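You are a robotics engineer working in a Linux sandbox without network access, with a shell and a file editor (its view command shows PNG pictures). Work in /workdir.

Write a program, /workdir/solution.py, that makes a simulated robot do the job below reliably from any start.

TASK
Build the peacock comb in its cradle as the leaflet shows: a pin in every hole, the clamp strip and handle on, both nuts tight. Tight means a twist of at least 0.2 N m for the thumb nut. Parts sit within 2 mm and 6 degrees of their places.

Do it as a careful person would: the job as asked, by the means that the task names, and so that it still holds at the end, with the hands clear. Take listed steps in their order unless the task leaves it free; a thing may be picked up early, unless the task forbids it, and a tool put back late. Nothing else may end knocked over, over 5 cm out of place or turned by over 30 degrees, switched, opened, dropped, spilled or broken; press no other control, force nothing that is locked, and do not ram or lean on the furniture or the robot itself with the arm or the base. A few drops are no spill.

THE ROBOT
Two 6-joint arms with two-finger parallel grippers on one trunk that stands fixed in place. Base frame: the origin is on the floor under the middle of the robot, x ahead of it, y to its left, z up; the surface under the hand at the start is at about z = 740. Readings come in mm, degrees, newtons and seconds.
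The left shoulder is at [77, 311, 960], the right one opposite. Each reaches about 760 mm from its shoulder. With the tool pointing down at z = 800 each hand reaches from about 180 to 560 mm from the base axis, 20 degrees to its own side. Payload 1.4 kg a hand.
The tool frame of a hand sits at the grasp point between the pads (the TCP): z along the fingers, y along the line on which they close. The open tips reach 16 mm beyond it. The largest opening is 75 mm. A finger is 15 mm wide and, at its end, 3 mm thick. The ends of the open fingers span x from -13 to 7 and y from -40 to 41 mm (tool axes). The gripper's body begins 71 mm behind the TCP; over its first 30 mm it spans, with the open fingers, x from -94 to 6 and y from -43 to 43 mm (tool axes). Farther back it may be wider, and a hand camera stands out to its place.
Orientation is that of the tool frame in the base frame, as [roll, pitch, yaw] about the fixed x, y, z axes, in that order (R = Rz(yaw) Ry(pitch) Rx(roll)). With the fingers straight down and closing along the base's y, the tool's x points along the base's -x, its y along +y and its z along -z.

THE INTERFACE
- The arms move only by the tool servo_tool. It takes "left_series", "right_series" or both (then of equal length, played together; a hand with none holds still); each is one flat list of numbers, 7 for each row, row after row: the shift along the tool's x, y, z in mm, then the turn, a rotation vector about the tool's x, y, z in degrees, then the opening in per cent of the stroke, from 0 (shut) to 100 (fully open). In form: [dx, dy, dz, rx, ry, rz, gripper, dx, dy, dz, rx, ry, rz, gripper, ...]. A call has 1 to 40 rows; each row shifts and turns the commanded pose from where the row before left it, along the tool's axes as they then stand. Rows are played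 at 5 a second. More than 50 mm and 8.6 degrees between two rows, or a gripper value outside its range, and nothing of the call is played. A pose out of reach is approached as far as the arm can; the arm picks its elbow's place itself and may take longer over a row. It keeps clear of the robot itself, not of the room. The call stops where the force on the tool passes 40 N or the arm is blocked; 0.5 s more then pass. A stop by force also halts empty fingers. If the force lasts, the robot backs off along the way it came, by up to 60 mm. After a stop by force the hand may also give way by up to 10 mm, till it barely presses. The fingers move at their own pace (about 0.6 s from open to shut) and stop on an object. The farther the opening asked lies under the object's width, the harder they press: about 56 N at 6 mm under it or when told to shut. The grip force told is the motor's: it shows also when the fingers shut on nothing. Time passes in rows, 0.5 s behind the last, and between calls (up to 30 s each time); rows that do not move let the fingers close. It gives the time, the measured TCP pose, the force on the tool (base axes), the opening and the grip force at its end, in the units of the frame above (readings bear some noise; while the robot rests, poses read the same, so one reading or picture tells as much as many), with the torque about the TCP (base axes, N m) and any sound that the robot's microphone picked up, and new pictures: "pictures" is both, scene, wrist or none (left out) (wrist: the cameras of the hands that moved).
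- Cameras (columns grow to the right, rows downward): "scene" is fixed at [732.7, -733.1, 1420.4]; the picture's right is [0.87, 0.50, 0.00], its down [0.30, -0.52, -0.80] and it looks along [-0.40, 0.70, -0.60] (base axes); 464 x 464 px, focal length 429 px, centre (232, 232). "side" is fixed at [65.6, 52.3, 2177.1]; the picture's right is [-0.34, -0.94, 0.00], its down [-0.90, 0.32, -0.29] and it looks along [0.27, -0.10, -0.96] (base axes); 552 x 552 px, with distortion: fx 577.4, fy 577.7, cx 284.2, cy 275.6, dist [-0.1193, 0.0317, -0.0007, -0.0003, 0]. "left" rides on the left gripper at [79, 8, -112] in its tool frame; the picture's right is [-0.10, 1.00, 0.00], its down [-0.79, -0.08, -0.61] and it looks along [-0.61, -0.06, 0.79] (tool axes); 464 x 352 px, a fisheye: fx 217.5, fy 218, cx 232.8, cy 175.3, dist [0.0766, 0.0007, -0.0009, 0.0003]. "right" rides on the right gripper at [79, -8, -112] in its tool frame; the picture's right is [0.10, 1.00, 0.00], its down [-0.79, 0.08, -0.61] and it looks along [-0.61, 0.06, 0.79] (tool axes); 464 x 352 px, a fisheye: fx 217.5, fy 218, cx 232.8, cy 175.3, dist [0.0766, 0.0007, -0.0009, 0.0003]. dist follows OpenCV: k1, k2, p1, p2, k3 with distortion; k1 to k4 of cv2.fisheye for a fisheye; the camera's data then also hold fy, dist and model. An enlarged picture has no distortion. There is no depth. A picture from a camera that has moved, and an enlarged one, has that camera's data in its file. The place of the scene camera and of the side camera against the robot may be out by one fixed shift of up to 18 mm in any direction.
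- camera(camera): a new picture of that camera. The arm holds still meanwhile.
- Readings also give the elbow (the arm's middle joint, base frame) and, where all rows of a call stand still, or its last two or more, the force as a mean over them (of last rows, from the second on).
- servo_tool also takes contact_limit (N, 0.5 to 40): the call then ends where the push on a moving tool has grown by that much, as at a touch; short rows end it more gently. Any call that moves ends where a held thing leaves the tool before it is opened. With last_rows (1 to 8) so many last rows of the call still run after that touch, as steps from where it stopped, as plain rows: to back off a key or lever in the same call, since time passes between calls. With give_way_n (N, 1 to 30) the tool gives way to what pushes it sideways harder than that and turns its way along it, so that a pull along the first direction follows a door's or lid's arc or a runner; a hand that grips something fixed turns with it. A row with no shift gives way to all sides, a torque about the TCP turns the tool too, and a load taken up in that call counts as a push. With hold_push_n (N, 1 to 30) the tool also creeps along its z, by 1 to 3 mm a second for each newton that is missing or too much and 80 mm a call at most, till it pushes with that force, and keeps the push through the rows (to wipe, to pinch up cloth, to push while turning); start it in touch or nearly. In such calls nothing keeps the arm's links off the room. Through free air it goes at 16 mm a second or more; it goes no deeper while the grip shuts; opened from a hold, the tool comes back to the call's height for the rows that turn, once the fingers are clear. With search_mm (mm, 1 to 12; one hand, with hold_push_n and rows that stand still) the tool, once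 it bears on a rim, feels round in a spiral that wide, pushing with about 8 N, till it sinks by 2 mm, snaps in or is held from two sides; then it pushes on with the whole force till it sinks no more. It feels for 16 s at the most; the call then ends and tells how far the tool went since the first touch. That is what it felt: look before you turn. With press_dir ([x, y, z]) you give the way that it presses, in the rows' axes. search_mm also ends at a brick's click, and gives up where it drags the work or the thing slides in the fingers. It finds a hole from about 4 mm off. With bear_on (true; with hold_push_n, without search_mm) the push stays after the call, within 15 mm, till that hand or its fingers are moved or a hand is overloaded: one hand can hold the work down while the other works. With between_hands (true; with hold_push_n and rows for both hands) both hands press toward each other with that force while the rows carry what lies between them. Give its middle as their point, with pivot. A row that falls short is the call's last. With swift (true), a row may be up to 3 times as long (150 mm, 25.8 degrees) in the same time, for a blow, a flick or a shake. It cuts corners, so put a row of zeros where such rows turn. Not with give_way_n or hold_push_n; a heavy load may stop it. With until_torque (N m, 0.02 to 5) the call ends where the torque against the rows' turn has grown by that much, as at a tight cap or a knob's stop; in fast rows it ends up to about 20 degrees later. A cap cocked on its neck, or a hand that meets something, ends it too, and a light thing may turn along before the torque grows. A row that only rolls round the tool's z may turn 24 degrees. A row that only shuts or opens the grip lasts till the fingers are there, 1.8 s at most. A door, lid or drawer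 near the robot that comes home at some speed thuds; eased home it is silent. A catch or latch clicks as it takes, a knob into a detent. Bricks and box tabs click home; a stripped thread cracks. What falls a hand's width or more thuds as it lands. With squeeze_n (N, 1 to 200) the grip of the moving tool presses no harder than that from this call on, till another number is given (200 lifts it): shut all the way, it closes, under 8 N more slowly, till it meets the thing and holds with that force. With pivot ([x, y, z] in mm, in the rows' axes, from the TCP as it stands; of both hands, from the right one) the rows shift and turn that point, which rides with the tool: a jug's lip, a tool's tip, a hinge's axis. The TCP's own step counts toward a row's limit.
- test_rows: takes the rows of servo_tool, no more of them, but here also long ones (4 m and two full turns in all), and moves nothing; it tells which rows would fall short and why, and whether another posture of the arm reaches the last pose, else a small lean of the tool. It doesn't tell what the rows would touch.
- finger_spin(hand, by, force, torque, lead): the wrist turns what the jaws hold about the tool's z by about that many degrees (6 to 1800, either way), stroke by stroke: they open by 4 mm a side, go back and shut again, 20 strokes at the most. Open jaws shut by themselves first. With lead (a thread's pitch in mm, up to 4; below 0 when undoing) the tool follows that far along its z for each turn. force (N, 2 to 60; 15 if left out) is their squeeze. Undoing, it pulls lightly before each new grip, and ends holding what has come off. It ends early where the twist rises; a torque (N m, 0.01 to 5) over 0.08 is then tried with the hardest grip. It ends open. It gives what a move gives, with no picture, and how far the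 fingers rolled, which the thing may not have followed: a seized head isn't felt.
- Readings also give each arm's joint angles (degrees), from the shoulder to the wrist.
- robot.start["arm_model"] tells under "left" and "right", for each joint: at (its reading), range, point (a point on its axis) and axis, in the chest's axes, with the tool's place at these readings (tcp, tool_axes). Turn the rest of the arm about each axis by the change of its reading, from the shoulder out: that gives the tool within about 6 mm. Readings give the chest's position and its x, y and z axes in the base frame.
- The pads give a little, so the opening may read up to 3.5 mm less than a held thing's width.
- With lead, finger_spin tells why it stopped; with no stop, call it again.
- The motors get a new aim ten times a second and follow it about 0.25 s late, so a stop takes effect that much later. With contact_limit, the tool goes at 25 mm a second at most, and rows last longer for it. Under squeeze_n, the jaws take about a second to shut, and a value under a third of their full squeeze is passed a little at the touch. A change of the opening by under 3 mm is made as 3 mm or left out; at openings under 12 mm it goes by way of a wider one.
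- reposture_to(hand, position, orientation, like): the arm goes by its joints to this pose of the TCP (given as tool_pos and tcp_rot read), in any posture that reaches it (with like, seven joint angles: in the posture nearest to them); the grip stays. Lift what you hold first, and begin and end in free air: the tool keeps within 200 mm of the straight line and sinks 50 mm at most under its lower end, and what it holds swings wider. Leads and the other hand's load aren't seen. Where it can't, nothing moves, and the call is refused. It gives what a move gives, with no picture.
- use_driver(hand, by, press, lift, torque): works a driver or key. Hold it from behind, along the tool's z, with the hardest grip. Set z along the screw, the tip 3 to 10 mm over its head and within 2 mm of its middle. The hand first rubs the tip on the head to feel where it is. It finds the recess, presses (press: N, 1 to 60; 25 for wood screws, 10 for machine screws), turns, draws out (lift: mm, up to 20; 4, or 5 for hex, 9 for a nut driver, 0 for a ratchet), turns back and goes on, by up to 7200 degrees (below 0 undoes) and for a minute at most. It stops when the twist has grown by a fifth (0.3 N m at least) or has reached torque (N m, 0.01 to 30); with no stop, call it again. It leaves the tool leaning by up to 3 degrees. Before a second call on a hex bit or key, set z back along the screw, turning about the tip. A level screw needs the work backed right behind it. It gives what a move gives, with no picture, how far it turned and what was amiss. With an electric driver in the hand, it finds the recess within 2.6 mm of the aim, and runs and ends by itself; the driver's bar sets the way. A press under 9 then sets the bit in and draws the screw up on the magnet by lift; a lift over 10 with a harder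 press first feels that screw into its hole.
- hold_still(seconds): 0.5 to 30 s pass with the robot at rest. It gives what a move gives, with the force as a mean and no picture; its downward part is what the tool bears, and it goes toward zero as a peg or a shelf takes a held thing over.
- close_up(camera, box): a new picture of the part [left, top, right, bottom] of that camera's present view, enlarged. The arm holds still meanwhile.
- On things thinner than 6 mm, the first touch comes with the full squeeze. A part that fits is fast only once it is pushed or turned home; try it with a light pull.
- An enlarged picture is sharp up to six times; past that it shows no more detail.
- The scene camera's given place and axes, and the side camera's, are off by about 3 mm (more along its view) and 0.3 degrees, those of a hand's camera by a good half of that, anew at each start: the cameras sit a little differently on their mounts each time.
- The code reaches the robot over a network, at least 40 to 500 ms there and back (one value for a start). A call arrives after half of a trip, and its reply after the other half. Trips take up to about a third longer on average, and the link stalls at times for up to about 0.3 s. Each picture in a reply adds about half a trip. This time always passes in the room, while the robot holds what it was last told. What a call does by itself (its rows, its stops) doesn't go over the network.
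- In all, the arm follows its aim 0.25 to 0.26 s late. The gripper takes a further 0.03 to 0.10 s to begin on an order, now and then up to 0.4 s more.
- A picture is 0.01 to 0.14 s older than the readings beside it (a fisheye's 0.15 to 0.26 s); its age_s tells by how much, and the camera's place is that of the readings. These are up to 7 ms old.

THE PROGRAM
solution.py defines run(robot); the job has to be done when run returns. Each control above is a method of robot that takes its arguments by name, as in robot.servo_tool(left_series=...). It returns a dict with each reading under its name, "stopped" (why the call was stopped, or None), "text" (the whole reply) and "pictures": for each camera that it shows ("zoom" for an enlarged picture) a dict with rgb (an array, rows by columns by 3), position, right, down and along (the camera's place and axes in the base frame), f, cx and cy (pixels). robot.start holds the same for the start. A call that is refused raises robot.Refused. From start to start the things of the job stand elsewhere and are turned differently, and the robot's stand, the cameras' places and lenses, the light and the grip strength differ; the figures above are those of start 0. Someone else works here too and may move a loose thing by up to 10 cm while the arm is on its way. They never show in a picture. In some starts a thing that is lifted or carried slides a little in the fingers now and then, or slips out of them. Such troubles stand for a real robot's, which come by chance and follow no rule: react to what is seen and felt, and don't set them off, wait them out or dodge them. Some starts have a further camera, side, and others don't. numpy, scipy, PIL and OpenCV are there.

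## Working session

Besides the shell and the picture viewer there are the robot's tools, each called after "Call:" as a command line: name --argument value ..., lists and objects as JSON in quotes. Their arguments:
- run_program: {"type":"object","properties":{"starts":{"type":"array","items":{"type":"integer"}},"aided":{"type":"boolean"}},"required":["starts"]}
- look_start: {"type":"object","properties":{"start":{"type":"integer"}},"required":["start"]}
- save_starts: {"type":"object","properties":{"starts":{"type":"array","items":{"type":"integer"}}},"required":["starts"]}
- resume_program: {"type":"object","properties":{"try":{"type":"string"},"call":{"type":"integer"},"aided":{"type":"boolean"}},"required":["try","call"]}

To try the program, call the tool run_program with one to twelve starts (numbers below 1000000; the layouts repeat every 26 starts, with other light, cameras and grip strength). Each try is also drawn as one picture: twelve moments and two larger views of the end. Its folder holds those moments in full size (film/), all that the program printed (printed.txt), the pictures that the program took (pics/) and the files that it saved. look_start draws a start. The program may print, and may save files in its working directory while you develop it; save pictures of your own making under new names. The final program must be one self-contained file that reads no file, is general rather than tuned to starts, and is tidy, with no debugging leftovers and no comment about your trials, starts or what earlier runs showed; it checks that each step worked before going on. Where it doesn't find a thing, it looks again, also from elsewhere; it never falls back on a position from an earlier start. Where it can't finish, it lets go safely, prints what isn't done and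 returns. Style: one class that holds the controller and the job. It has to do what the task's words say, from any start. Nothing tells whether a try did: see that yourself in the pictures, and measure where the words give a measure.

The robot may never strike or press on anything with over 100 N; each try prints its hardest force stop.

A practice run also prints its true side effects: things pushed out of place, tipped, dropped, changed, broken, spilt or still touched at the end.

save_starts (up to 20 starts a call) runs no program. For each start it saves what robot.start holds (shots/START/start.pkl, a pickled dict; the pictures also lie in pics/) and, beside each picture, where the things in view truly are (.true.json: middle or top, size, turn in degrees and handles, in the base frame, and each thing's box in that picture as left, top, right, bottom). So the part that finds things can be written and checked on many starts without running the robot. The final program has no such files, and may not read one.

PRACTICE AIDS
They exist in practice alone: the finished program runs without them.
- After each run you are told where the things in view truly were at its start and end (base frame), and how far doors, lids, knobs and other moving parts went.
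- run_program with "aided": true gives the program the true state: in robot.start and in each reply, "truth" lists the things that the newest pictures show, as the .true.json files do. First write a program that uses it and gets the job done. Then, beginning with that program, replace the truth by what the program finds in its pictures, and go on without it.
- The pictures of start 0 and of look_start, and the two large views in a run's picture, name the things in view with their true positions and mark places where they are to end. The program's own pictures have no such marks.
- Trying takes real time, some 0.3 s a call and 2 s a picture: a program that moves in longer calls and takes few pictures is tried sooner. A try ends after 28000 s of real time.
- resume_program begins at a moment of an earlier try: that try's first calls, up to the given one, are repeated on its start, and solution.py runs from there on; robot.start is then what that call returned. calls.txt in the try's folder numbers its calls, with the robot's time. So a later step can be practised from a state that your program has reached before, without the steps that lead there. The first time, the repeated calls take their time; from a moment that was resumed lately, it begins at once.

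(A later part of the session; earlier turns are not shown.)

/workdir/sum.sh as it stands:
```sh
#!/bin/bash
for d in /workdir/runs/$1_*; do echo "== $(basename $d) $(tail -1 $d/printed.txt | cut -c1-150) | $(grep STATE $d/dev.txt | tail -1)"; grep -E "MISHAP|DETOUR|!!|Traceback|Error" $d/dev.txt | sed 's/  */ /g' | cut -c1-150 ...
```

Call:
run_program --starts '[34,67,54,56,60,55,58,63,65,66]' --aided true

```text
start 34: the program ran to its end; ended at 1905 s after 979 calls; force stops 0; side effects: none; picture: runs/037_start34/film.png
truly, at the start (base frame, mm): comb pin middle [531.0, 230.0, 788.0], turned -90.0 degrees; comb pin middle [531.0, 272.0, 788.0], turned -90.0 degrees; comb pin middle [531.0, 314.0, 788.0], turned -90.0 degrees; comb pin middle [531.0, 356.0, 788.0], turned -90.0 degrees; comb pin middle [531.0, -170.0, 788.0], turned -90.0 degrees; comb pin middle [531.0, -212.0, 788.0], turned -90.0 degrees; comb pin middle [531.0, -254.0, 788.0], turned -90.0 degrees; comb pin middle [531.0, -296.0, 788.0], turned -90.0 degrees; clamp strip middle [406.0, 230.0, 765.0], turned -90.0 degrees; comb handle middle [387.0, -286.0, 775.0], turned -127.0 degrees; thumb nut middle [466.0, -29.0, 760.0], turned 74.0 degrees; thumb nut middle [320.0, 8.0, 751.0], turned 31.0 degrees
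truly, at the end (base frame, mm): comb pin middle [500.0, 107.0, 790.0], turned -106.0 degrees; comb pin middle [500.0, 63.0, 790.0], turned -120.0 degrees; comb pin middle [522.0, 41.0, 790.0], turned -120.0 degrees; comb pin middle [522.0, 85.0, 790.0], turned -135.0 degrees; comb pin middle [500.0, 19.0, 790.0], turned -75.0 degrees; comb pin middle [500.0, -25.0, 790.0], turned -74.0 degrees; comb pin middle [522.0, -47.0, 790.0], turned -76.0 degrees; comb pin middle [522.0, -3.0, 790.0], turned -60.0 degrees; clamp strip middle [511.0, 31.0, 825.0], turned -91.0 degrees; comb handle middle [512.0, 30.0, 851.0], turned -90.0 degrees; thumb nut middle [510.0, -77.0, 839.0], turned -11.0 degrees; thumb nut middle [512.0, 139.0, 839.0], turned 49.0 degrees
The comb is built and both nuts are tight.

start 67: the program ran to its end; ended at 1572 s after 751 calls; force stops 0; side effects: none; picture: runs/037_start67/film.png
truly, at the start (base frame, mm): comb pin middle [531.0, 230.0, 788.0], turned -90.0 degrees; comb pin middle [531.0, 272.0, 788.0], turned -90.0 degrees; comb pin middle [531.0, 314.0, 788.0], turned -90.0 degrees; comb pin middle [531.0, 356.0, 788.0], turned -90.0 degrees; comb pin middle [531.0, -170.0, 788.0], turned -90.0 degrees; comb pin middle [531.0, -212.0, 788.0], turned -90.0 degrees; comb pin middle [531.0, -254.0, 788.0], turned -90.0 degrees; comb pin middle [531.0, -296.0, 788.0], turned -90.0 degrees; clamp strip middle [406.0, 230.0, 765.0], turned -90.0 degrees; comb handle middle [371.0, -270.0, 775.0], turned -106.0 degrees; thumb nut middle [316.0, -53.0, 753.0], turned 90.0 degrees; thumb nut middle [456.0, -112.0, 760.0], turned -127.0 degrees; comb bar middle [511.0, 30.0, 821.0], turned -90.0 degrees;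 kit board middle [481.0, 30.0, 773.0], turned -90.0 degrees
truly, at the end (base frame, mm): comb pin middle [500.0, 108.0, 790.0], turned -103.0 degrees; comb pin middle [500.0, 63.0, 790.0], turned -120.0 degrees; comb pin middle [522.0, 42.0, 790.0], turned -119.0 degrees; comb pin middle [522.0, 85.0, 790.0], turned -120.0 degrees; comb pin middle [500.0, 19.0, 790.0], turned -75.0 degrees; comb pin middle [500.0, -24.0, 790.0], turned -60.0 degrees; comb pin middle [521.0, -46.0, 790.0], turned -74.0 degrees; clamp strip middle [511.0, 30.0, 825.0], turned -90.0 degrees; comb handle middle [511.0, 31.0, 851.0], turned -90.0 degrees; thumb nut middle [512.0, 138.0, 839.0], turned -160.0 degrees; thumb nut middle [510.0, -78.0, 839.0], turned 143.0 degrees
The comb is built and both nuts are tight.

start 54: the program ran to its end; ended at 1398 s after 719 calls; force stops 0; side effects: none; picture: runs/037_start54/film.png
truly, at the start (base frame, mm): comb pin middle [531.0, 230.0, 788.0], turned -90.0 degrees; comb pin middle [531.0, 272.0, 788.0], turned -90.0 degrees; comb pin middle [531.0, 314.0, 788.0], turned -90.0 degrees; comb pin middle [531.0, 356.0, 788.0], turned -90.0 degrees; comb pin middle [531.0, -170.0, 788.0], turned -90.0 degrees; comb pin middle [531.0, -212.0, 788.0], turned -90.0 degrees; comb pin middle [531.0, -254.0, 788.0], turned -90.0 degrees; comb pin middle [531.0, -296.0, 788.0], turned -90.0 degrees; clamp strip middle [406.0, 230.0, 765.0], turned -90.0 degrees; comb handle middle [436.0, -205.0, 775.0], turned 78.0 degrees; thumb nut middle [462.0, -25.0, 760.0], turned 166.0 degrees; thumb nut middle [360.0, -117.0, 760.0], turned -99.0 degrees; comb bar middle [511.0, 30.0, 821.0], turned -90.0 degrees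; kit board middle [481.0, 30.0, 773.0], turned -90.0 degrees
truly, at the end (base frame, mm): comb pin middle [501.0, 108.0, 790.0], turned -105.0 degrees; comb pin middle [500.0, 63.0, 790.0], turned -120.0 degrees; comb pin middle [522.0, 41.0, 790.0], turned -120.0 degrees; comb pin middle [522.0, 85.0, 790.0], turned -135.0 degrees; comb pin middle [500.0, 20.0, 790.0], turned -75.0 degrees; comb pin middle [499.0, -24.0, 790.0], turned -75.0 degrees; comb pin middle [521.0, -46.0, 790.0], turned -75.0 degrees; comb pin middle [522.0, -2.0, 790.0], turned -61.0 degrees; clamp strip middle [511.0, 31.0, 825.0], turned -90.0 degrees; comb handle middle [511.0, 31.0, 851.0], turned 90.0 degrees; thumb nut middle [512.0, 139.0, 839.0], turned 105.0 degrees; thumb nut middle [510.0, -77.0, 839.0], turned 168.0 degrees
The comb is built and both nuts are tight.

start 56: the program ran to its end; ended at 1819 s after 762 calls; force stops 0; side effects: none; picture: runs/037_start56/film.png
truly, at the start (base frame, mm): comb pin middle [531.0, 180.0, 788.0], turned -90.0 degrees; comb pin middle [531.0, 222.0, 788.0], turned -90.0 degrees; comb pin middle [531.0, 264.0, 788.0], turned -90.0 degrees; comb pin middle [531.0, 306.0, 788.0], turned -90.0 degrees; comb pin middle [531.0, -220.0, 788.0], turned -90.0 degrees; comb pin middle [531.0, -262.0, 788.0], turned -90.0 degrees; comb pin middle [531.0, -304.0, 788.0], turned -90.0 degrees; comb pin middle [531.0, -346.0, 788.0], turned -90.0 degrees; clamp strip middle [406.0, 180.0, 765.0], turned -90.0 degrees; comb handle middle [406.0, -220.0, 775.0], turned -90.0 degrees; thumb nut middle [466.0, -125.0, 760.0], turned 28.0 degrees; thumb nut middle [321.0, -119.0, 752.0], turned 163.0 degrees
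truly, at the end (base frame, mm): comb pin middle [500.0, 57.0, 790.0], turned -104.0 degrees; comb pin middle [500.0, 13.0, 790.0], turned -106.0 degrees; comb pin middle [522.0, -9.0, 790.0], turned -120.0 degrees; comb pin middle [522.0, 36.0, 790.0], turned -120.0 degrees; comb pin middle [500.0, -31.0, 790.0], turned -75.0 degrees; comb pin middle [499.0, -75.0, 790.0], turned -61.0 degrees; comb pin middle [522.0, -97.0, 790.0], turned -75.0 degrees; comb pin middle [522.0, -53.0, 790.0], turned -61.0 degrees; clamp strip middle [511.0, -19.0, 825.0], turned -90.0 degrees; comb handle middle [511.0, -19.0, 851.0], turned -90.0 degrees; thumb nut middle [510.0, -128.0, 839.0], turned -15.0 degrees; thumb nut middle [511.0, 88.0, 839.0], turned -125.0 degrees
The comb is built and both nuts are tight.

start 60: the program ran to its end; ended at 1700 s after 777 calls; force stops 0; side effects: none; picture: runs/037_start60/film.png
truly, at the start (base frame, mm): comb pin middle [531.0, 230.0, 788.0], turned -90.0 degrees; comb pin middle [531.0, 272.0, 788.0], turned -90.0 degrees; comb pin middle [531.0, 314.0, 788.0], turned -90.0 degrees; comb pin middle [531.0, 356.0, 788.0], turned -90.0 degrees; comb pin middle [531.0, -170.0, 788.0], turned -90.0 degrees; comb pin middle [531.0, -212.0, 788.0], turned -90.0 degrees; comb pin middle [531.0, -254.0, 788.0], turned -90.0 degrees; comb pin middle [531.0, -296.0, 788.0], turned -90.0 degrees; clamp strip middle [406.0, 230.0, 765.0], turned -90.0 degrees; comb handle middle [387.0, -286.0, 775.0], turned -127.0 degrees; thumb nut middle [466.0, -29.0, 760.0], turned 74.0 degrees; thumb nut middle [320.0, 8.0, 751.0], turned 31.0 degrees; comb bar middle [511.0, 30.0, 821.0], turned -90.0 degrees;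 kit board middle [481.0, 30.0, 773.0], turned -90.0 degrees
truly, at the end (base frame, mm): comb pin middle [500.0, 108.0, 790.0], turned -105.0 degrees; comb pin middle [500.0, 63.0, 790.0], turned -120.0 degrees; comb pin middle [522.0, 41.0, 790.0], turned -120.0 degrees; comb pin middle [523.0, 85.0, 790.0], turned -135.0 degrees; comb pin middle [500.0, 19.0, 790.0], turned -76.0 degrees; comb pin middle [500.0, -25.0, 790.0], turned -75.0 degrees; comb pin middle [522.0, -47.0, 790.0], turned -75.0 degrees; comb pin middle [522.0, -3.0, 790.0], turned -60.0 degrees; clamp strip middle [512.0, 30.0, 825.0], turned -90.0 degrees; comb handle middle [512.0, 30.0, 851.0], turned -90.0 degrees; thumb nut middle [510.0, -78.0, 839.0], turned -6.0 degrees; thumb nut middle [511.0, 138.0, 839.0], turned -68.0 degrees
The comb is built and both nuts are tight.

start 55: the program ran to its end; ended at 1677 s after 710 calls; force stops 0; side effects: none; picture: runs/037_start55/film.png
truly, at the start (base frame, mm): comb pin middle [531.0, 230.0, 788.0], turned -90.0 degrees; comb pin middle [531.0, 272.0, 788.0], turned -90.0 degrees; comb pin middle [531.0, 314.0, 788.0], turned -90.0 degrees; comb pin middle [531.0, 356.0, 788.0], turned -90.0 degrees; comb pin middle [531.0, -170.0, 788.0], turned -90.0 degrees; comb pin middle [531.0, -212.0, 788.0], turned -90.0 degrees; comb pin middle [531.0, -254.0, 788.0], turned -90.0 degrees; comb pin middle [531.0, -296.0, 788.0], turned -90.0 degrees; clamp strip middle [406.0, 230.0, 765.0], turned -90.0 degrees; comb handle middle [436.0, -325.0, 770.0], turned -90.0 degrees; thumb nut middle [337.0, -124.0, 760.0], turned -175.0 degrees; thumb nut middle [348.0, 260.0, 760.0], turned -52.0 degrees
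truly, at the end (base frame, mm): comb pin middle [500.0, 107.0, 790.0], turned -105.0 degrees; comb pin middle [500.0, 63.0, 790.0], turned -120.0 degrees; comb pin middle [522.0, 42.0, 790.0], turned -121.0 degrees; comb pin middle [522.0, 86.0, 790.0], turned -120.0 degrees; comb pin middle [500.0, 20.0, 790.0], turned -75.0 degrees; comb pin middle [500.0, -24.0, 790.0], turned -75.0 degrees; comb pin middle [522.0, -46.0, 790.0], turned -76.0 degrees; comb pin middle [522.0, -2.0, 790.0], turned -60.0 degrees; clamp strip middle [511.0, 31.0, 825.0], turned -90.0 degrees; comb handle middle [512.0, 31.0, 851.0], turned 90.0 degrees; thumb nut middle [510.0, -77.0, 839.0], turned 101.0 degrees; thumb nut middle [512.0, 139.0, 839.0], turned 124.0 degrees
The comb is built and both nuts are tight.

start 58: the program ran to its end; ended at 1640 s after 708 calls; force stops 0; side effects: none; picture: runs/037_start58/film.png
truly, at the start (base frame, mm): comb pin middle [531.0, 230.0, 788.0], turned -90.0 degrees; comb pin middle [531.0, 272.0, 788.0], turned -90.0 degrees; comb pin middle [531.0, 314.0, 788.0], turned -90.0 degrees; comb pin middle [531.0, 356.0, 788.0], turned -90.0 degrees; comb pin middle [531.0, -170.0, 788.0], turned -90.0 degrees; comb pin middle [531.0, -212.0, 788.0], turned -90.0 degrees; comb pin middle [531.0, -254.0, 788.0], turned -90.0 degrees; comb pin middle [531.0, -296.0, 788.0], turned -90.0 degrees; clamp strip middle [406.0, 230.0, 765.0], turned -90.0 degrees; comb handle middle [353.0, -162.0, 775.0], turned 70.0 degrees; thumb nut middle [487.0, 231.0, 760.0], turned 30.0 degrees; thumb nut middle [336.0, 57.0, 760.0], turned 5.0 degrees
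truly, at the end (base frame, mm): comb pin middle [501.0, 107.0, 790.0], turned -104.0 degrees; comb pin middle [501.0, 63.0, 790.0], turned -120.0 degrees; comb pin middle [522.0, 41.0, 790.0], turned -120.0 degrees; comb pin middle [522.0, 85.0, 790.0], turned -120.0 degrees; comb pin middle [500.0, 19.0, 790.0], turned -76.0 degrees; comb pin middle [500.0, -25.0, 790.0], turned -75.0 degrees; comb pin middle [521.0, -47.0, 790.0], turned -76.0 degrees; comb pin middle [522.0, -3.0, 790.0], turned -61.0 degrees; clamp strip middle [511.0, 31.0, 825.0], turned -90.0 degrees; comb handle middle [511.0, 31.0, 851.0], turned 90.0 degrees; thumb nut middle [510.0, -78.0, 839.0], turned -71.0 degrees; thumb nut middle [512.0, 138.0, 839.0], turned -21.0 degrees
The comb is built and both nuts are tight.

start 63: the program ran to its end; ended at 1431 s after 745 calls; force stops 0; side effects: none; picture: runs/037_start63/film.png
truly, at the start (base frame, mm): comb pin middle [531.0, 230.0, 788.0], turned -90.0 degrees; comb pin middle [531.0, 272.0, 788.0], turned -90.0 degrees; comb pin middle [531.0, 314.0, 788.0], turned -90.0 degrees; comb pin middle [531.0, 356.0, 788.0], turned -90.0 degrees; comb pin middle [531.0, -170.0, 788.0], turned -90.0 degrees; comb pin middle [531.0, -212.0, 788.0], turned -90.0 degrees; comb pin middle [531.0, -254.0, 788.0], turned -90.0 degrees; comb pin middle [531.0, -296.0, 788.0], turned -90.0 degrees; clamp strip middle [406.0, 230.0, 765.0], turned -90.0 degrees; comb handle middle [348.0, -253.0, 775.0], turned -74.0 degrees; thumb nut middle [455.0, -208.0, 760.0], turned -143.0 degrees; thumb nut middle [468.0, 231.0, 760.0], turned -166.0 degrees
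truly, at the end (base frame, mm): comb pin middle [500.0, 107.0, 790.0], turned -103.0 degrees; comb pin middle [500.0, 63.0, 790.0], turned -120.0 degrees; comb pin middle [522.0, 41.0, 790.0], turned -120.0 degrees; comb pin middle [522.0, 85.0, 790.0], turned -120.0 degrees; comb pin middle [500.0, 19.0, 790.0], turned -75.0 degrees; comb pin middle [499.0, -25.0, 790.0], turned -75.0 degrees; comb pin middle [522.0, -47.0, 790.0], turned -76.0 degrees; comb pin middle [521.0, -3.0, 790.0], turned -61.0 degrees; clamp strip middle [511.0, 31.0, 825.0], turned -90.0 degrees; comb handle middle [511.0, 31.0, 851.0], turned 90.0 degrees; thumb nut middle [510.0, -78.0, 839.0], turned 154.0 degrees; thumb nut middle [511.0, 138.0, 839.0], turned 131.0 degrees
The comb is built and both nuts are tight.

start 65: the program ran to its end; ended at 1894 s after 772 calls; force stops 0; side effects: none; picture: runs/037_start65/film.png
truly, at the start (base frame, mm): comb pin middle [531.0, 230.0, 788.0], turned -90.0 degrees; comb pin middle [531.0, 272.0, 788.0], turned -90.0 degrees; comb pin middle [531.0, 314.0, 788.0], turned -90.0 degrees; comb pin middle [531.0, 356.0, 788.0], turned -90.0 degrees; comb pin middle [531.0, -170.0, 788.0], turned -90.0 degrees; comb pin middle [531.0, -212.0, 788.0], turned -90.0 degrees; comb pin middle [531.0, -254.0, 788.0], turned -90.0 degrees; comb pin middle [531.0, -296.0, 788.0], turned -90.0 degrees; clamp strip middle [406.0, 230.0, 765.0], turned -90.0 degrees; comb handle middle [381.0, -220.0, 775.0], turned -88.0 degrees; thumb nut middle [317.0, 29.0, 747.0], turned -23.0 degrees; thumb nut middle [464.0, -139.0, 760.0], turned -64.0 degrees; comb bar middle [511.0, 30.0, 821.0], turned -90.0 degrees; kit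 board middle [481.0, 30.0, 773.0], turned -90.0 degrees
truly, at the end (base frame, mm): comb pin middle [501.0, 107.0, 790.0], turned -105.0 degrees; comb pin middle [500.0, 64.0, 790.0], turned -120.0 degrees; comb pin middle [522.0, 41.0, 790.0], turned -120.0 degrees; comb pin middle [523.0, 85.0, 790.0], turned -120.0 degrees; comb pin middle [500.0, 20.0, 790.0], turned -76.0 degrees; comb pin middle [500.0, -25.0, 790.0], turned -75.0 degrees; comb pin middle [522.0, -46.0, 790.0], turned -75.0 degrees; comb pin middle [522.0, -2.0, 790.0], turned -61.0 degrees; clamp strip middle [512.0, 30.0, 825.0], turned -90.0 degrees; comb handle middle [512.0, 31.0, 851.0], turned -90.0 degrees; thumb nut middle [512.0, 138.0, 839.0], turned -78.0 degrees; thumb nut middle [510.0, -78.0, 839.0], turned 136.0 degrees
The comb is built and both nuts are tight.

start 66: the program ran to its end; ended at 1609 s after 759 calls; force stops 0; side effects: none; picture: runs/037_start66/film.png
truly, at the start (base frame, mm): comb pin middle [531.0, 130.0, 788.0], turned -90.0 degrees; comb pin middle [531.0, 172.0, 788.0], turned -90.0 degrees; comb pin middle [531.0, 214.0, 788.0], turned -90.0 degrees; comb pin middle [531.0, 256.0, 788.0], turned -90.0 degrees; comb pin middle [531.0, -270.0, 788.0], turned -90.0 degrees; comb pin middle [531.0, -312.0, 788.0], turned -90.0 degrees; comb pin middle [531.0, -354.0, 788.0], turned -90.0 degrees; comb pin middle [531.0, -396.0, 788.0], turned -90.0 degrees; clamp strip middle [406.0, 130.0, 765.0], turned -90.0 degrees; comb handle middle [359.0, -327.0, 775.0], turned -90.0 degrees; thumb nut middle [352.0, 25.0, 760.0], turned -148.0 degrees; thumb nut middle [407.0, -238.0, 760.0], turned -42.0 degrees; comb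 bar middle [511.0, -70.0, 821.0], turned -90.0 degrees; kit board middle [481.0, -70.0, 773.0], turned -90.0 degrees
truly, at the end (base frame, mm): comb pin middle [500.0, 8.0, 790.0], turned -105.0 degrees; comb pin middle [500.0, -37.0, 790.0], turned -106.0 degrees; comb pin middle [522.0, -59.0, 790.0], turned -120.0 degrees; comb pin middle [522.0, -15.0, 790.0], turned -105.0 degrees; comb pin middle [500.0, -81.0, 790.0], turned -61.0 degrees; comb pin middle [499.0, -125.0, 790.0], turned -61.0 degrees; comb pin middle [521.0, -147.0, 790.0], turned -75.0 degrees; comb pin middle [522.0, -103.0, 790.0], turned -46.0 degrees; clamp strip middle [511.0, -69.0, 825.0], turned -90.0 degrees; comb handle middle [511.0, -70.0, 851.0], turned 90.0 degrees; thumb nut middle [512.0, 38.0, 839.0], turned 167.0 degrees; thumb nut middle [510.0, -178.0, 839.0], turned -130.0 degrees
The comb is built and both nuts are tight.
```

```bash
cd /workdir; ./sum.sh 037 7; for d in runs/037_*; do grep -E "PLAN|entered" $d/dev.txt | awk -v d=${d##*start} '/PLAN/{printf " %s:", substr($2,1,1)} /entered/{printf "%.1f/%.1f,", $2,$3} END{print " <-" d}'; done
```

```text
== 037_start34 The comb is built and both nuts are tight. | STATE 977 cpu 212 real 2126
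PLAN thumb nut DETOUR right 1.5099055032548458 [ 0.25 0.21 -0.95] [ 0.56 0.32 -0.77] [-105. -90. 754.]
 !! call 343 servo_tool stopped in row 11 (right hand): the held thing left the tool; the commanded pose is now the measured one ['stopped in row 11 (
MISHAP the thumb nut slipped out of the fingers
PLAN thumb nut DETOUR right 3.5787880121581055 [ 0.04 -0.26 -0.97] [ 0.78 0. -0.63] [-111.36 -90. 759.54]
MISHAP the thumb nut is not where it was
PLAN thumb nut DETOUR right 8.844155905067803 [ 0.1 -0.07 -0.99] [ 0.81 0. -0.59] [-113.22 -90. 771.42]
PLAN thumb nut DETOUR left 6.398946264789254 [ 0.63 0.17 -0.76] [ 0. 0.5 -0.87] [-105. 81.35 770.19]
== 037_start54 The comb is built and both nuts are tight. | STATE 717 cpu 103 real 1558
== 037_start55 The comb is built and both nuts are tight. | STATE 708 cpu 98 real 1726
== 037_start56 The comb is built and both nuts are tight. | STATE 760 cpu 127 real 1939
PLAN thumb nut DETOUR right 2.130613678933103 [ 0.27 -0.03 -0.96] [ 0.26 -0.46 -0.85] [-105. -90. 754.]
== 037_start58 The comb is built and both nuts are tight. | STATE 706 cpu 102 real 1657
== 037_start60 The comb is built and both nuts are tight. | STATE 775 cpu 128 real 1697
PLAN thumb nut DETOUR right 2.0667995451375383 [ 0.21 0.19 -0.96] [ 0.56 0.32 -0.77] [-105. -90. 754.]
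MISHAP the thumb nut is not where it was
== 037_start63 The comb is built and both nuts are tight. | STATE 743 cpu 103 real 1565
== 037_start65 The comb is built and both nuts are tight. | STATE 770 cpu 107 real 1900
== 037_start66 The comb is built and both nuts are tight. | STATE 757 cpu 105 real 1706
== 037_start67 The comb is built and both nuts are tight. | STATE 749 cpu 118 real 1632
PLAN thumb nut DETOUR right 1.9835241082590005 [ 0.19 -0. -0.98] [-0. -0.45 -0.89] [-105. -172.81 761.24]
 p:1.6/-6.5, p:0.8/-4.4, p:1.5/-9.3, p:1.4/-8.9, p:0.6/-5.6, p:0.5/-4.2, p:1.1/-3.9, p:0.6/-5.5, c:0.8/-1.8,0.8/-7.6, h:1.5/-2.3,1.4/-9.5, t: t: t: t: t:1.3/-3.8, t:0.9/-6.7, <-34
 p:1.1/-5.9, p:1.1/-5.0, p:1.1/-5.8, p:1.3/-4.5, p:0.9/-6.1, p:1.0/-7.8, p:0.9/-4.0, p:0.8/-6.0, c:0.5/-1.8,0.7/-13.9, h:0.7/-1.1,1.3/-11.2, t:0.9/-5.6, t:1.0/-8.3, <-54
 p:1.3/-6.6, p:0.9/-7.1, p:1.1/-8.4, p:1.4/-4.1, p:1.1/-4.3, p:0.9/-8.0, p:1.0/-6.3, p:1.1/-3.6, c:0.8/-4.5, h:0.4/-0.3,1.7/-9.3, t:0.9/-5.9, t:1.1/-4.2, <-55
 p:1.5/-8.2, p:1.3/-4.7, p:1.0/-6.4, p:1.3/-6.9, p:0.9/-3.8, p:1.1/-3.3, p:0.9/-6.1, p:0.5/-5.6, c:1.0/-5.1, h:0.6/0.2,1.0/-11.1, t: t:0.5/-8.3, t:0.3/-5.8, <-56
 p:1.1/-6.8, p:0.3/-4.9, p:1.2/-4.2, p:1.2/-7.6, p:1.0/-1.4,1.3/-13.5, p:0.9/-4.1, p:0.7/-6.9, p:0.7/-6.1, c:0.5/-4.3, h:1.2/-1.1,0.9/-10.9, t:0.7/-4.6, t:0.8/-7.8, <-58
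 p:1.3/-7.8, p:1.1/-6.2, p:1.0/-7.8, p:1.0/-9.9, p:1.6/-1.7,1.5/-16.1, p:0.6/-7.1, p:0.7/-4.1, p:0.4/-5.0, c:0.5/-2.9, h:0.7/-5.6, t: t: t:0.6/-4.6, t:0.8/-5.3, <-60
 p:1.1/-6.6, p:0.7/-6.1, p:0.5/-6.4, p:1.2/-5.7, p:0.5/-6.6, p:1.5/-1.5,1.1/-16.8, p:0.6/-6.7, p:0.8/-7.7, c:0.9/-4.4, h:0.6/-2.9, t:0.4/-3.6, t:1.0/-5.5, <-63
 p:1.4/-8.5, p:0.8/-5.4, p:0.7/-6.2, p:0.4/-4.8, p:0.7/-4.8, p:1.5/-1.9,1.1/-16.4, p:0.9/-4.3, p:0.9/-6.0, c:2.6/-0.4,0.6/-5.3, h:0.5/-3.6, t:0.2/-4.6, t:1.1/-5.5, <-65
 p:2.0/-6.9, p:1.5/-8.4, p:0.8/-6.6, p:1.0/-5.3, p:0.8/-5.2, p:0.6/-4.9, p:0.8/-5.0, p:1.0/-6.6, c:0.6/-3.5, h:1.0/-5.2, t:1.1/-4.2, t:1.0/-7.4, <-66
 p:1.2/-7.4, p:1.3/-4.4, p:1.0/-7.6, p:1.2/-8.9, p:1.0/-3.7, p:0.8/-6.1, p:0.7/-3.7, p:0.6/-6.5, c:0.8/-1.0,1.1/-11.4, h:1.3/1.2,1.2/-9.8, t: t:0.9/-7.3, t:0.6/-4.8, <-67
```

```bash
cd /workdir; cat mk.sh; cat sum.sh; wc -l src/*.py; cat src/a_core.py src/b_kit.py
```

```text
#!/bin/bash
# mk.sh [experiment file]: builds solution.py with dev hooks; mk.sh final: without
cd /workdir
if [ "$1" = final ]; then cat src/*.py | grep -vE '^\s*(log|snap|dump)\(' > solution.py; else cat src/*.py $1 dev_hooks.py > solution.py; fi
python3 -m py_compile solution.py && wc -l solution.py
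#!/bin/bash
for d in /workdir/runs/$1_*; do echo "== $(basename $d) $(tail -1 $d/printed.txt | cut -c1-150) | $(grep STATE $d/dev.txt | tail -1)"; grep -E "MISHAP|DETOUR|!!|Traceback|Error" $d/dev.txt | sed 's/  */ /g' | cut -c1-150 | head -${2:-8}; done
  155 src/a_core.py
  158 src/b_kit.py
  291 src/c_vision.py
  125 src/d_arm.py
  280 src/e_ctrl.py
  544 src/f_job.py
 1553 total
"""Builds the peacock comb: eight pins, the clamp strip, the handle and two thumb nuts.

The arms' readings are too coarse for this, so the hand cameras are used as the measure: shapes of
the kit are fitted to the edges in their pictures. All poses are 4 x 4 matrices in mm. The kit frame
has its origin on the floor under the middle of the comb bar, y along the bar and z up.
"""
from contextlib import suppress
from functools import lru_cache
from itertools import product
from types import SimpleNamespace

import cv2
import numpy as np
from scipy.spatial import ConvexHull
from scipy.spatial.distance import cdist
from scipy.spatial.transform import Rotation

X, Y, Z = np.eye(3)
DEG = np.pi / 180


# ---------------------------------------------------------------- poses

def unit(v):
    return v / (np.linalg.norm(v, axis=-1, keepdims=True) + 1e-12)


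def frame(p=(0, 0, 0), R=None):
    T = np.eye(4)
    T[:3, 3] = p
    if R is not None:
        T[:3, :3] = R
    return T


def spin(vector):
    """Rotation matrix of a rotation vector in degrees."""
    return Rotation.from_rotvec(np.asarray(vector, float) * DEG).as_matrix()


def turn_of(R):
    """Rotation vector, in degrees, of a rotation matrix."""
    return Rotation.from_matrix(R).as_rotvec() / DEG


def inv(T):
    return frame(-T[:3, :3].T @ T[:3, 3], T[:3, :3].T)


def at(T, points):
    return np.asarray(points, float) @ T[:3, :3].T + T[:3, 3]


def nudge(step, pivot):
    """The motion that turns by step[3:] about the pivot and shifts by step[:3]."""
    R = spin(step[3:])
    return frame(pivot + step[:3] - R @ pivot, R)


def between(A, B, pivot):
    """The step that takes pose A to pose B, about the pivot."""
    D = B @ inv(A)
    return np.r_[at(D, pivot) - pivot, turn_of(D[:3, :3])]


def lean(heading, pitch):
    """Tool axes with the fingers pitched from straight down toward the heading."""
    return spin(Z * heading) @ spin(-Y * pitch) @ np.diag([-1.0, 1.0, -1.0])


def spread(shift, turn, axes=np.eye(3)):
    """Covariance of a step with these deviations along and about the given axes."""
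    A = np.kron(np.eye(2), axes)
    return A @ np.diag(np.r_[np.broadcast_to(shift, 3), np.broadcast_to(turn, 3)] ** 2) @ A.T


# ---------------------------------------------------------------- shapes

UNKNOWN, MAPLE, PLY, TABLE, WALNUT, HOLE, RED, BRASS, STEEL, ROBOT = range(10)
SHADE = np.array([0, 1, 1, -1, -1, -1, -1, 0, 0, -1])


def solid(points, material, flank=None):
    """A convex solid: its face planes with their materials, and its edges cut into short pieces."""
    points = np.asarray(points, float)
    hull = ConvexHull(points)
    pieces = []
    for i, (corners, others) in enumerate(zip(hull.simplices, hull.neighbors)):
        for k, j in enumerate(others):
            m, n = hull.equations[i, :3], hull.equations[j, :3]
            if i < j and m @ n < 0.9999:
                a, b = points[np.delete(corners, k)]
                cuts = np.linspace(a, b, int(np.linalg.norm(b - a) / 6) + 2)
                pieces += [(p, q, m, n) for p, q in zip(cuts, cuts[1:])]
    middle = (points.min(0) + points.max(0)) / 2
    planes = np.unique(hull.equations.round(5), axis=0)
    return SimpleNamespace(planes=planes, edges=np.array(pieces), points=points,
                           middle=middle, radius=np.linalg.norm(points - middle, axis=1).max(),
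                           materials=np.where(planes[:, 2] > 0.9, material, flank or material))


def block(xs, ys, zs, material, flank=None):
    return solid([(x, y, z) for x in xs for y in ys for z in zs], material, flank)


def turned(profile, material, place=(0, 0, 0), axes=np.eye(3), sides=24):
    """A convex solid of revolution from (radius, height) pairs."""
    angles = np.arange(sides) * 2 * np.pi / sides
    grow = 2 / (1 + np.cos(np.pi / sides))
    points = [(grow * r * np.cos(a), grow * r * np.sin(a), z) for r, z in profile for a in angles]
    return solid(at(frame(place, axes), points), material)


def shape(solids):
    edges, points = np.concatenate([s.edges for s in solids]), np.concatenate([s.points for s in solids])
    return SimpleNamespace(solids=solids, edges=edges, points=points, marks=np.unique(np.r_[points, edges[:, 0]], axis=0),
                           low=points.min(0), high=points.max(0))


def clearance(body, T, scene, least=20.0):
    """The least distance from a shape to the (shape, pose) pairs, if under the given one."""
    for other, S in scene:
        M = inv(S) @ T
        for a, b, motion in ((body, other, M), (other, body, inv(M))):
            marks = at(motion, a.marks)
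            marks = marks[((marks > b.low - 20) & (marks < b.high + 20)).all(1)]
            for s in b.solids if len(marks) else ():
                least = min(least, (marks @ s.planes[:, :3].T + s.planes[:, 3]).max(1).min())
    return least


def cast(origin, rays, scene):
    """Distance, material and face normal where each ray first meets the (shape, pose) pairs."""
    reach = np.full(len(rays), np.inf)
    material = np.zeros(len(rays), int)
    normal = np.zeros((len(rays), 3))
    for body, T in scene:
        o, d = at(inv(T), origin), rays @ T[:3, :3]
        for s in body.solids:
            c = s.middle - o
            near = np.flatnonzero(c @ c - (d @ c) ** 2 < s.radius ** 2)
            if not len(near):
                continue
            slope = d[near] @ s.planes[:, :3].T + 1e-12
            t = -(s.planes[:, :3] @ o + s.planes[:, 3]) / slope
            entries = np.where(slope < 0, t, -np.inf)
            enter = entries.max(1)
            hit = (enter < np.where(slope > 0, t, np.inf).min(1)) & (enter > 0) & (enter < reach[near])
            reach[near[hit]] = enter[hit]
            face = entries[hit].argmax(1)
            material[near[hit]] = s.materials[face]
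            normal[near[hit]] = s.planes[face, :3] @ T[:3, :3].T
    return reach, material, normal


# ---------------------------------------------------------------- the kit's measures

TABLE_TOP, BOARD_TOP, BAR_TOP, STUD_TOP = 740.0, 753.0, 808.8, 846.3
SKID_TOP, RACK_TOP = 761.0, 807.0
BOARD_X, BOARD_Y, TABLE_EDGE = (-180.0, 119.6), (-410.0, 410.0), -240.0
IN_FRONT = (480.0, 0.0, 0.0)
SIDES = {'left': 1, 'right': -1}
NEAR_ROW = [(-11.0, y) for y in (77.0, 33.0, -11.0, -55.0)]
FAR_ROW = [(11.0, y) for y in (-77.0, -33.0, 11.0, 55.0)]
RACK_X, RACK_Y = 20.0, (200.0, 242.0, 284.0, 326.0)
STUD_Y = 108.0
PIN_HEAD, PIN_SHANK = 12.0, 50.0
STRIP_THICK, FOOT_THICK, NUT_HIGH, NUT_WIDE = 8.0, 3.0, 15.0, 26.0
GRIP_HEIGHT = 34.0
STRIP_SEAT = BAR_TOP + PIN_HEAD
HANDLE_SEAT = STRIP_SEAT + STRIP_THICK
NUT_SEAT = HANDLE_SEAT + FOOT_THICK
THREAD_TOP, THREAD_PITCH = 838.0, 1.0
NUT_CLEAR = 38.0
NUT_STEP = 8
SNUG, TIGHT = 0.12, 0.33
LAY_BYS = [(-105, y) for y in range(-270, 271, 90)] + [(-55, -280), (-55, 280)]
LOOKOUTS = [((-190, 190, 1000), -8, 16), ((-70, 300, 1000), -20, 22), ((-200, 90, 930), 10, 10), ((-150, 400, 950), -30, 16)]


def bore(radius, x, y, z):
    return turned([(radius, -0.02), (radius, 0.02)], HOLE, (x, y, z), sides=16)


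def kit_shape():
    solids = [block(BOARD_X, BOARD_Y, (TABLE_TOP, BOARD_TOP), PLY, TABLE),
              block((-21, 21), (-125, 125), (795, BAR_TOP), MAPLE)]
    for s in (1, -1):
        solids += [block((-30, 30), (94 * s, 136 * s), (BOARD_TOP, 795), WALNUT),
                   block((-30, 30), (125.5 * s, 136 * s), (795, 803.7), WALNUT),
                   block((-30, -21.5), (94 * s, 125.5 * s), (795, 803.7), WALNUT),
                   block((21.5, 30), (94 * s, 125.5 * s), (795, 803.7), WALNUT),
                   block((8, 32), (175 * s, 351 * s), (793, RACK_TOP), WALNUT),
                   block((8, 32), (175 * s, 185 * s), (BOARD_TOP, 793), WALNUT),
                   block((8, 32), (341 * s, 351 * s), (BOARD_TOP, 793), WALNUT),
                   block((-120, -90), (200 + 66 * s, 200 + 74 * s), (BOARD_TOP, SKID_TOP), MAPLE),
                   turned([(3, BAR_TOP), (3, 841.5), (1, STUD_TOP)], STEEL, (0, STUD_Y * s, 0), sides=16)]
    return shape(solids)


def finger_solids(gap, sections):
    """Both fingers between cross-sections, each given as its z, its front and back x and its thickness at these."""
    def corners(side, z, front, back, *thickness):
        return [(x, side * (y + gap / 2), z) for x, thick in zip((front, back), thickness) for y in (0, thick)]
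    return [solid([c for section in part for c in corners(side, *section)], ROBOT) for side in (1, -1) for part in sections]


FINGER_END = [(16.1, 5.2, -6.5, 1.1, 1.1), (12, 7.3, -9.7, 1.8, 1.8), (-14.1, 7.3, -30.3, 6.33, 2)]
FINGER_ROOT = [FINGER_END[-1], (-66, 7.3, -71.3, 28, 2)]
FINGER_WAIST = [(-14.1, 7.3, -32, 6.33, 6), (-38, 7.3, -58, 16, 13)]
FINGER_HEEL = [FINGER_WAIST[-1], (-52, 7.3, -96, 22, 20), (-68, 7.3, -96, 25, 23)]


@lru_cache(maxsize=None)
def hand_shape(gap):
    """The fingers, the gripper's body, the wrist and the camera, in the tool frame."""
    return shape(finger_solids(gap, (FINGER_END, FINGER_WAIST, FINGER_HEEL))
                 + [block((-98, 6), (-48, 48), (-101, -66), ROBOT), block((-78, -10), (-34, 34), (-200, -101), ROBOT),
                    block((6, 93), (-22, 22), (-132, -97), ROBOT)])


KIT = kit_shape()
COMB = shape(KIT.solids[1:])
DESK = shape([block((TABLE_EDGE, 500), (-700, 700), (700, TABLE_TOP), TABLE)])
PIN = shape([turned([(6, 0), (6, PIN_HEAD - 0.7), (5.3, PIN_HEAD)], BRASS),
             turned([(0.25, -PIN_SHANK), (1, 4 - PIN_SHANK), (1, 0)], STEEL, sides=12)])
STRIP = shape([block((-19, 19), (-125, 125), (0, STRIP_THICK), WALNUT)]
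              + [bore(3.75, 0, STUD_Y * s, STRIP_THICK) for s in (1, -1)])
HANDLE = shape([block((-11, 11), (63 * s, 121 * s), (0, FOOT_THICK), BRASS) for s in (1, -1)]
               + [block((-11, 11), (63 * s, 66 * s), (FOOT_THICK, 44), BRASS) for s in (1, -1)]
               + [turned([(7, -63), (10, -35), (10.7, 0), (10, 35), (7, 63)], RED, (0, 0, GRIP_HEIGHT), spin(X * 90))]
               + [bore(3.5, 0, STUD_Y * s, FOOT_THICK) for s in (1, -1)])
NUT = shape([turned([(12.8, 5), (12.8, NUT_HIGH - 1), (12.2, NUT_HIGH)], BRASS, sides=32), turned([(7.5, 0), (7.5, 5)], BRASS),
             bore(3.1, 0, 0, NUT_HIGH)])


def ground(points):
    x, y = points[..., 0], points[..., 1]
    return np.where((x > BOARD_X[0]) & (x < BOARD_X[1]) & (np.abs(y) < BOARD_Y[1]), BOARD_TOP, TABLE_TOP)


def lies_low(T):
    """Tells whether a part lies on the ground rather than in a rack or on the comb."""
    return T[2, 3] < RACK_TOP - 10


def grip(point, pad, heading, pitch, roll=0.0):
    """The tool's pose against a thing when the pad point (tool frame) lies at its point."""
    R = spin(Y * roll) @ lean(heading, pitch)
    return frame(point - R @ np.asarray(pad, float), R)


def way_out(T):
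    """The way up between the jaws of a tool at this pose."""
    return unit(Z - T[2, 1] * T[:3, 1])


def tilted(*tilts):
    """Turns of a part, from pairs of a tilt and the number of directions in which it is wanted."""
    return [spin(Z * a) @ spin(Y * tilt) for tilt, count in tilts for a in np.arange(count) * 360 / count]


def lying(kind, R, place):
    """The pose of a part, turned so, with its middle over a place and its lowest point level with it."""
    return frame(place - np.r_[(R @ kind.middle)[:2], (kind.body.points @ R[2]).min()], R)


# What is known of each kind of part.
#   material, middle, size: the patch that shows best
#   rests, lifts: how it may be found lying, and how high over the ground
#   shifts, stray: places along its length to be tried, and how far a guess may be out in place and turn
#   weight, width, opening, turns: its weight in N, the jaws on it and round it, and the turns that leave it the same
#   grips, spare_grips: holds with their costs, for putting it in place and for laying it down anew
#   lays, leeway: how to lay it down (the best way first), and tilts from which it falls that way
#   entry, leads: its height when it meets the comb, and the points that meet it
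STUDS = np.array([(0, STUD_Y * s, 0) for s in (1, -1)])
ENDWISE, ALL_ROUND = tilted((0, 2)), tilted((0, 24))
PAD = np.array([1, 0, 11.5])
PINS = SimpleNamespace(
    name='pin', body=PIN, material=BRASS, middle=Z * 6, size=(13, 13),
    rests=tilted((84, 24), (180, 1)), lifts=(0,), shifts=(0,), stray=(3.7, 10),
    weight=0.13, width=12, opening=26, turns=ALL_ROUND, round=True, entry=BAR_TOP + PIN_SHANK, leads=np.array([-Z * PIN_SHANK]),
    grips=[(((p - 36) / 12) ** 2, grip(Z * 7.5, (1.5, 0, 12), 0, p)) for p in range(24, 61, 6)]
    + [(1 + (p - 48) / 12, grip(Z * 8.8, (-1.2, 0, 13), 0, p)) for p in range(48, 67, 6)],
    spare_grips=[(0, grip(Z * 6.5, (-1, 0, 12.5), 0, p)) for p in range(-165, 181, 15)],
    lays=(tilted((84, 12)),), leeway=(0, 15, -15, 30, -30))
STRIPS = SimpleNamespace(
    name='clamp strip', body=STRIP, material=WALNUT, middle=Z * 4, size=(246, 38),
    rests=tilted((0, 1), (15, 2)), lifts=(0, 4, 8), shifts=range(-72, 73, 18), stray=((6, 6, 1.5), (1.5, 1.5, 3)),
    weight=0.7, width=38, opening=54, turns=ENDWISE, round=False, entry=STUD_TOP, leads=STUDS,
    grips=[(((p - 24) / 12) ** 2 + (y / 20) ** 2 + (d - 9) / 2, grip((0, y, 4), (0, 0, d), -90, p))
           for p in range(12, 49, 6) for y in (0, 15, 30) for d in (9, 13, 15)],
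    spare_grips=[((y / 20) ** 2 + (d - 9) / 2, grip((0, y, 4), (0, 0, d), -90, p))
                 for p in range(-12, 49, 12) for y in (-40, 0, 40) for d in (9, 13, 15)],
    lays=([spin(Z * a) for a in (-15, 0, 15)],), leeway=(0,))
HANDLES = SimpleNamespace(
    name='handle', body=HANDLE, material=RED, middle=Z * GRIP_HEIGHT, size=(124, 20),
    rests=tilted((0, 1), (25, 2), (65, 2), (90, 2), (115, 2)), lifts=(0,), shifts=range(-36, 37, 18), stray=(6, (3, 10, 3)),
    weight=1.25, width=20, opening=38, turns=ENDWISE, round=False, entry=STUD_TOP, leads=STUDS,
    grips=[(((p - 24) / 12) ** 2 + (y / 20) ** 2 + (r / 20) ** 2, grip((0, y, GRIP_HEIGHT), (0, 0, 6), -90, p, r))
           for p in range(12, 49, 6) for y in (0, 15) for r in (-30, -15, 0, 15, 30)]
    + [(2 + (d - 6) / 5 + ((p - 15) / 20) ** 2, grip(Z * GRIP_HEIGHT, (0, 0, d), -90, p, side * r))
       for p in (0, 15, 30) for side in (1, -1) for r in range(45, 90, 7) for d in (6, 11)],
    spare_grips=[((d - 6) / 4 + (p / 30) ** 2, grip(Z * GRIP_HEIGHT, (0, 0, d), -90, p, r))
                 for p in (-12, 0, 15, 30) for r in range(-140, 141, 10) for d in (6, 11)],
    lays=([spin(Z * a) for a in (-30, 0, 30)], tilted((90, 2))), leeway=(0, 6, -6, 12, -12))
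NUTS = SimpleNamespace(
    name='thumb nut', body=NUT, material=BRASS, middle=Z * 9, size=(24, 24),
    rests=tilted((0, 1), (25, 6), (50, 10), (90, 12), (135, 6), (180, 1)), lifts=(0,), shifts=(0,), stray=(3.7, 10),
    weight=0.42, width=25.6, opening=42, turns=ALL_ROUND, round=True, entry=STUD_TOP, leads=np.zeros((1, 3)),
    grips=[(((p - 22) / 12) ** 2, grip(Z * 10, PAD, 0, p)) for p in range(16, 66, 6)],
    spare_grips=[(d / 2, grip(Z * 10, PAD + Z * d, 0, p)) for p in range(-176, 180, 8) for d in (0, 2.5)],
    lays=(tilted((0, 1)), tilted((45, 4)), tilted((90, 4))), leeway=(0, 8, -8, 16, -16, 24, -24))
```

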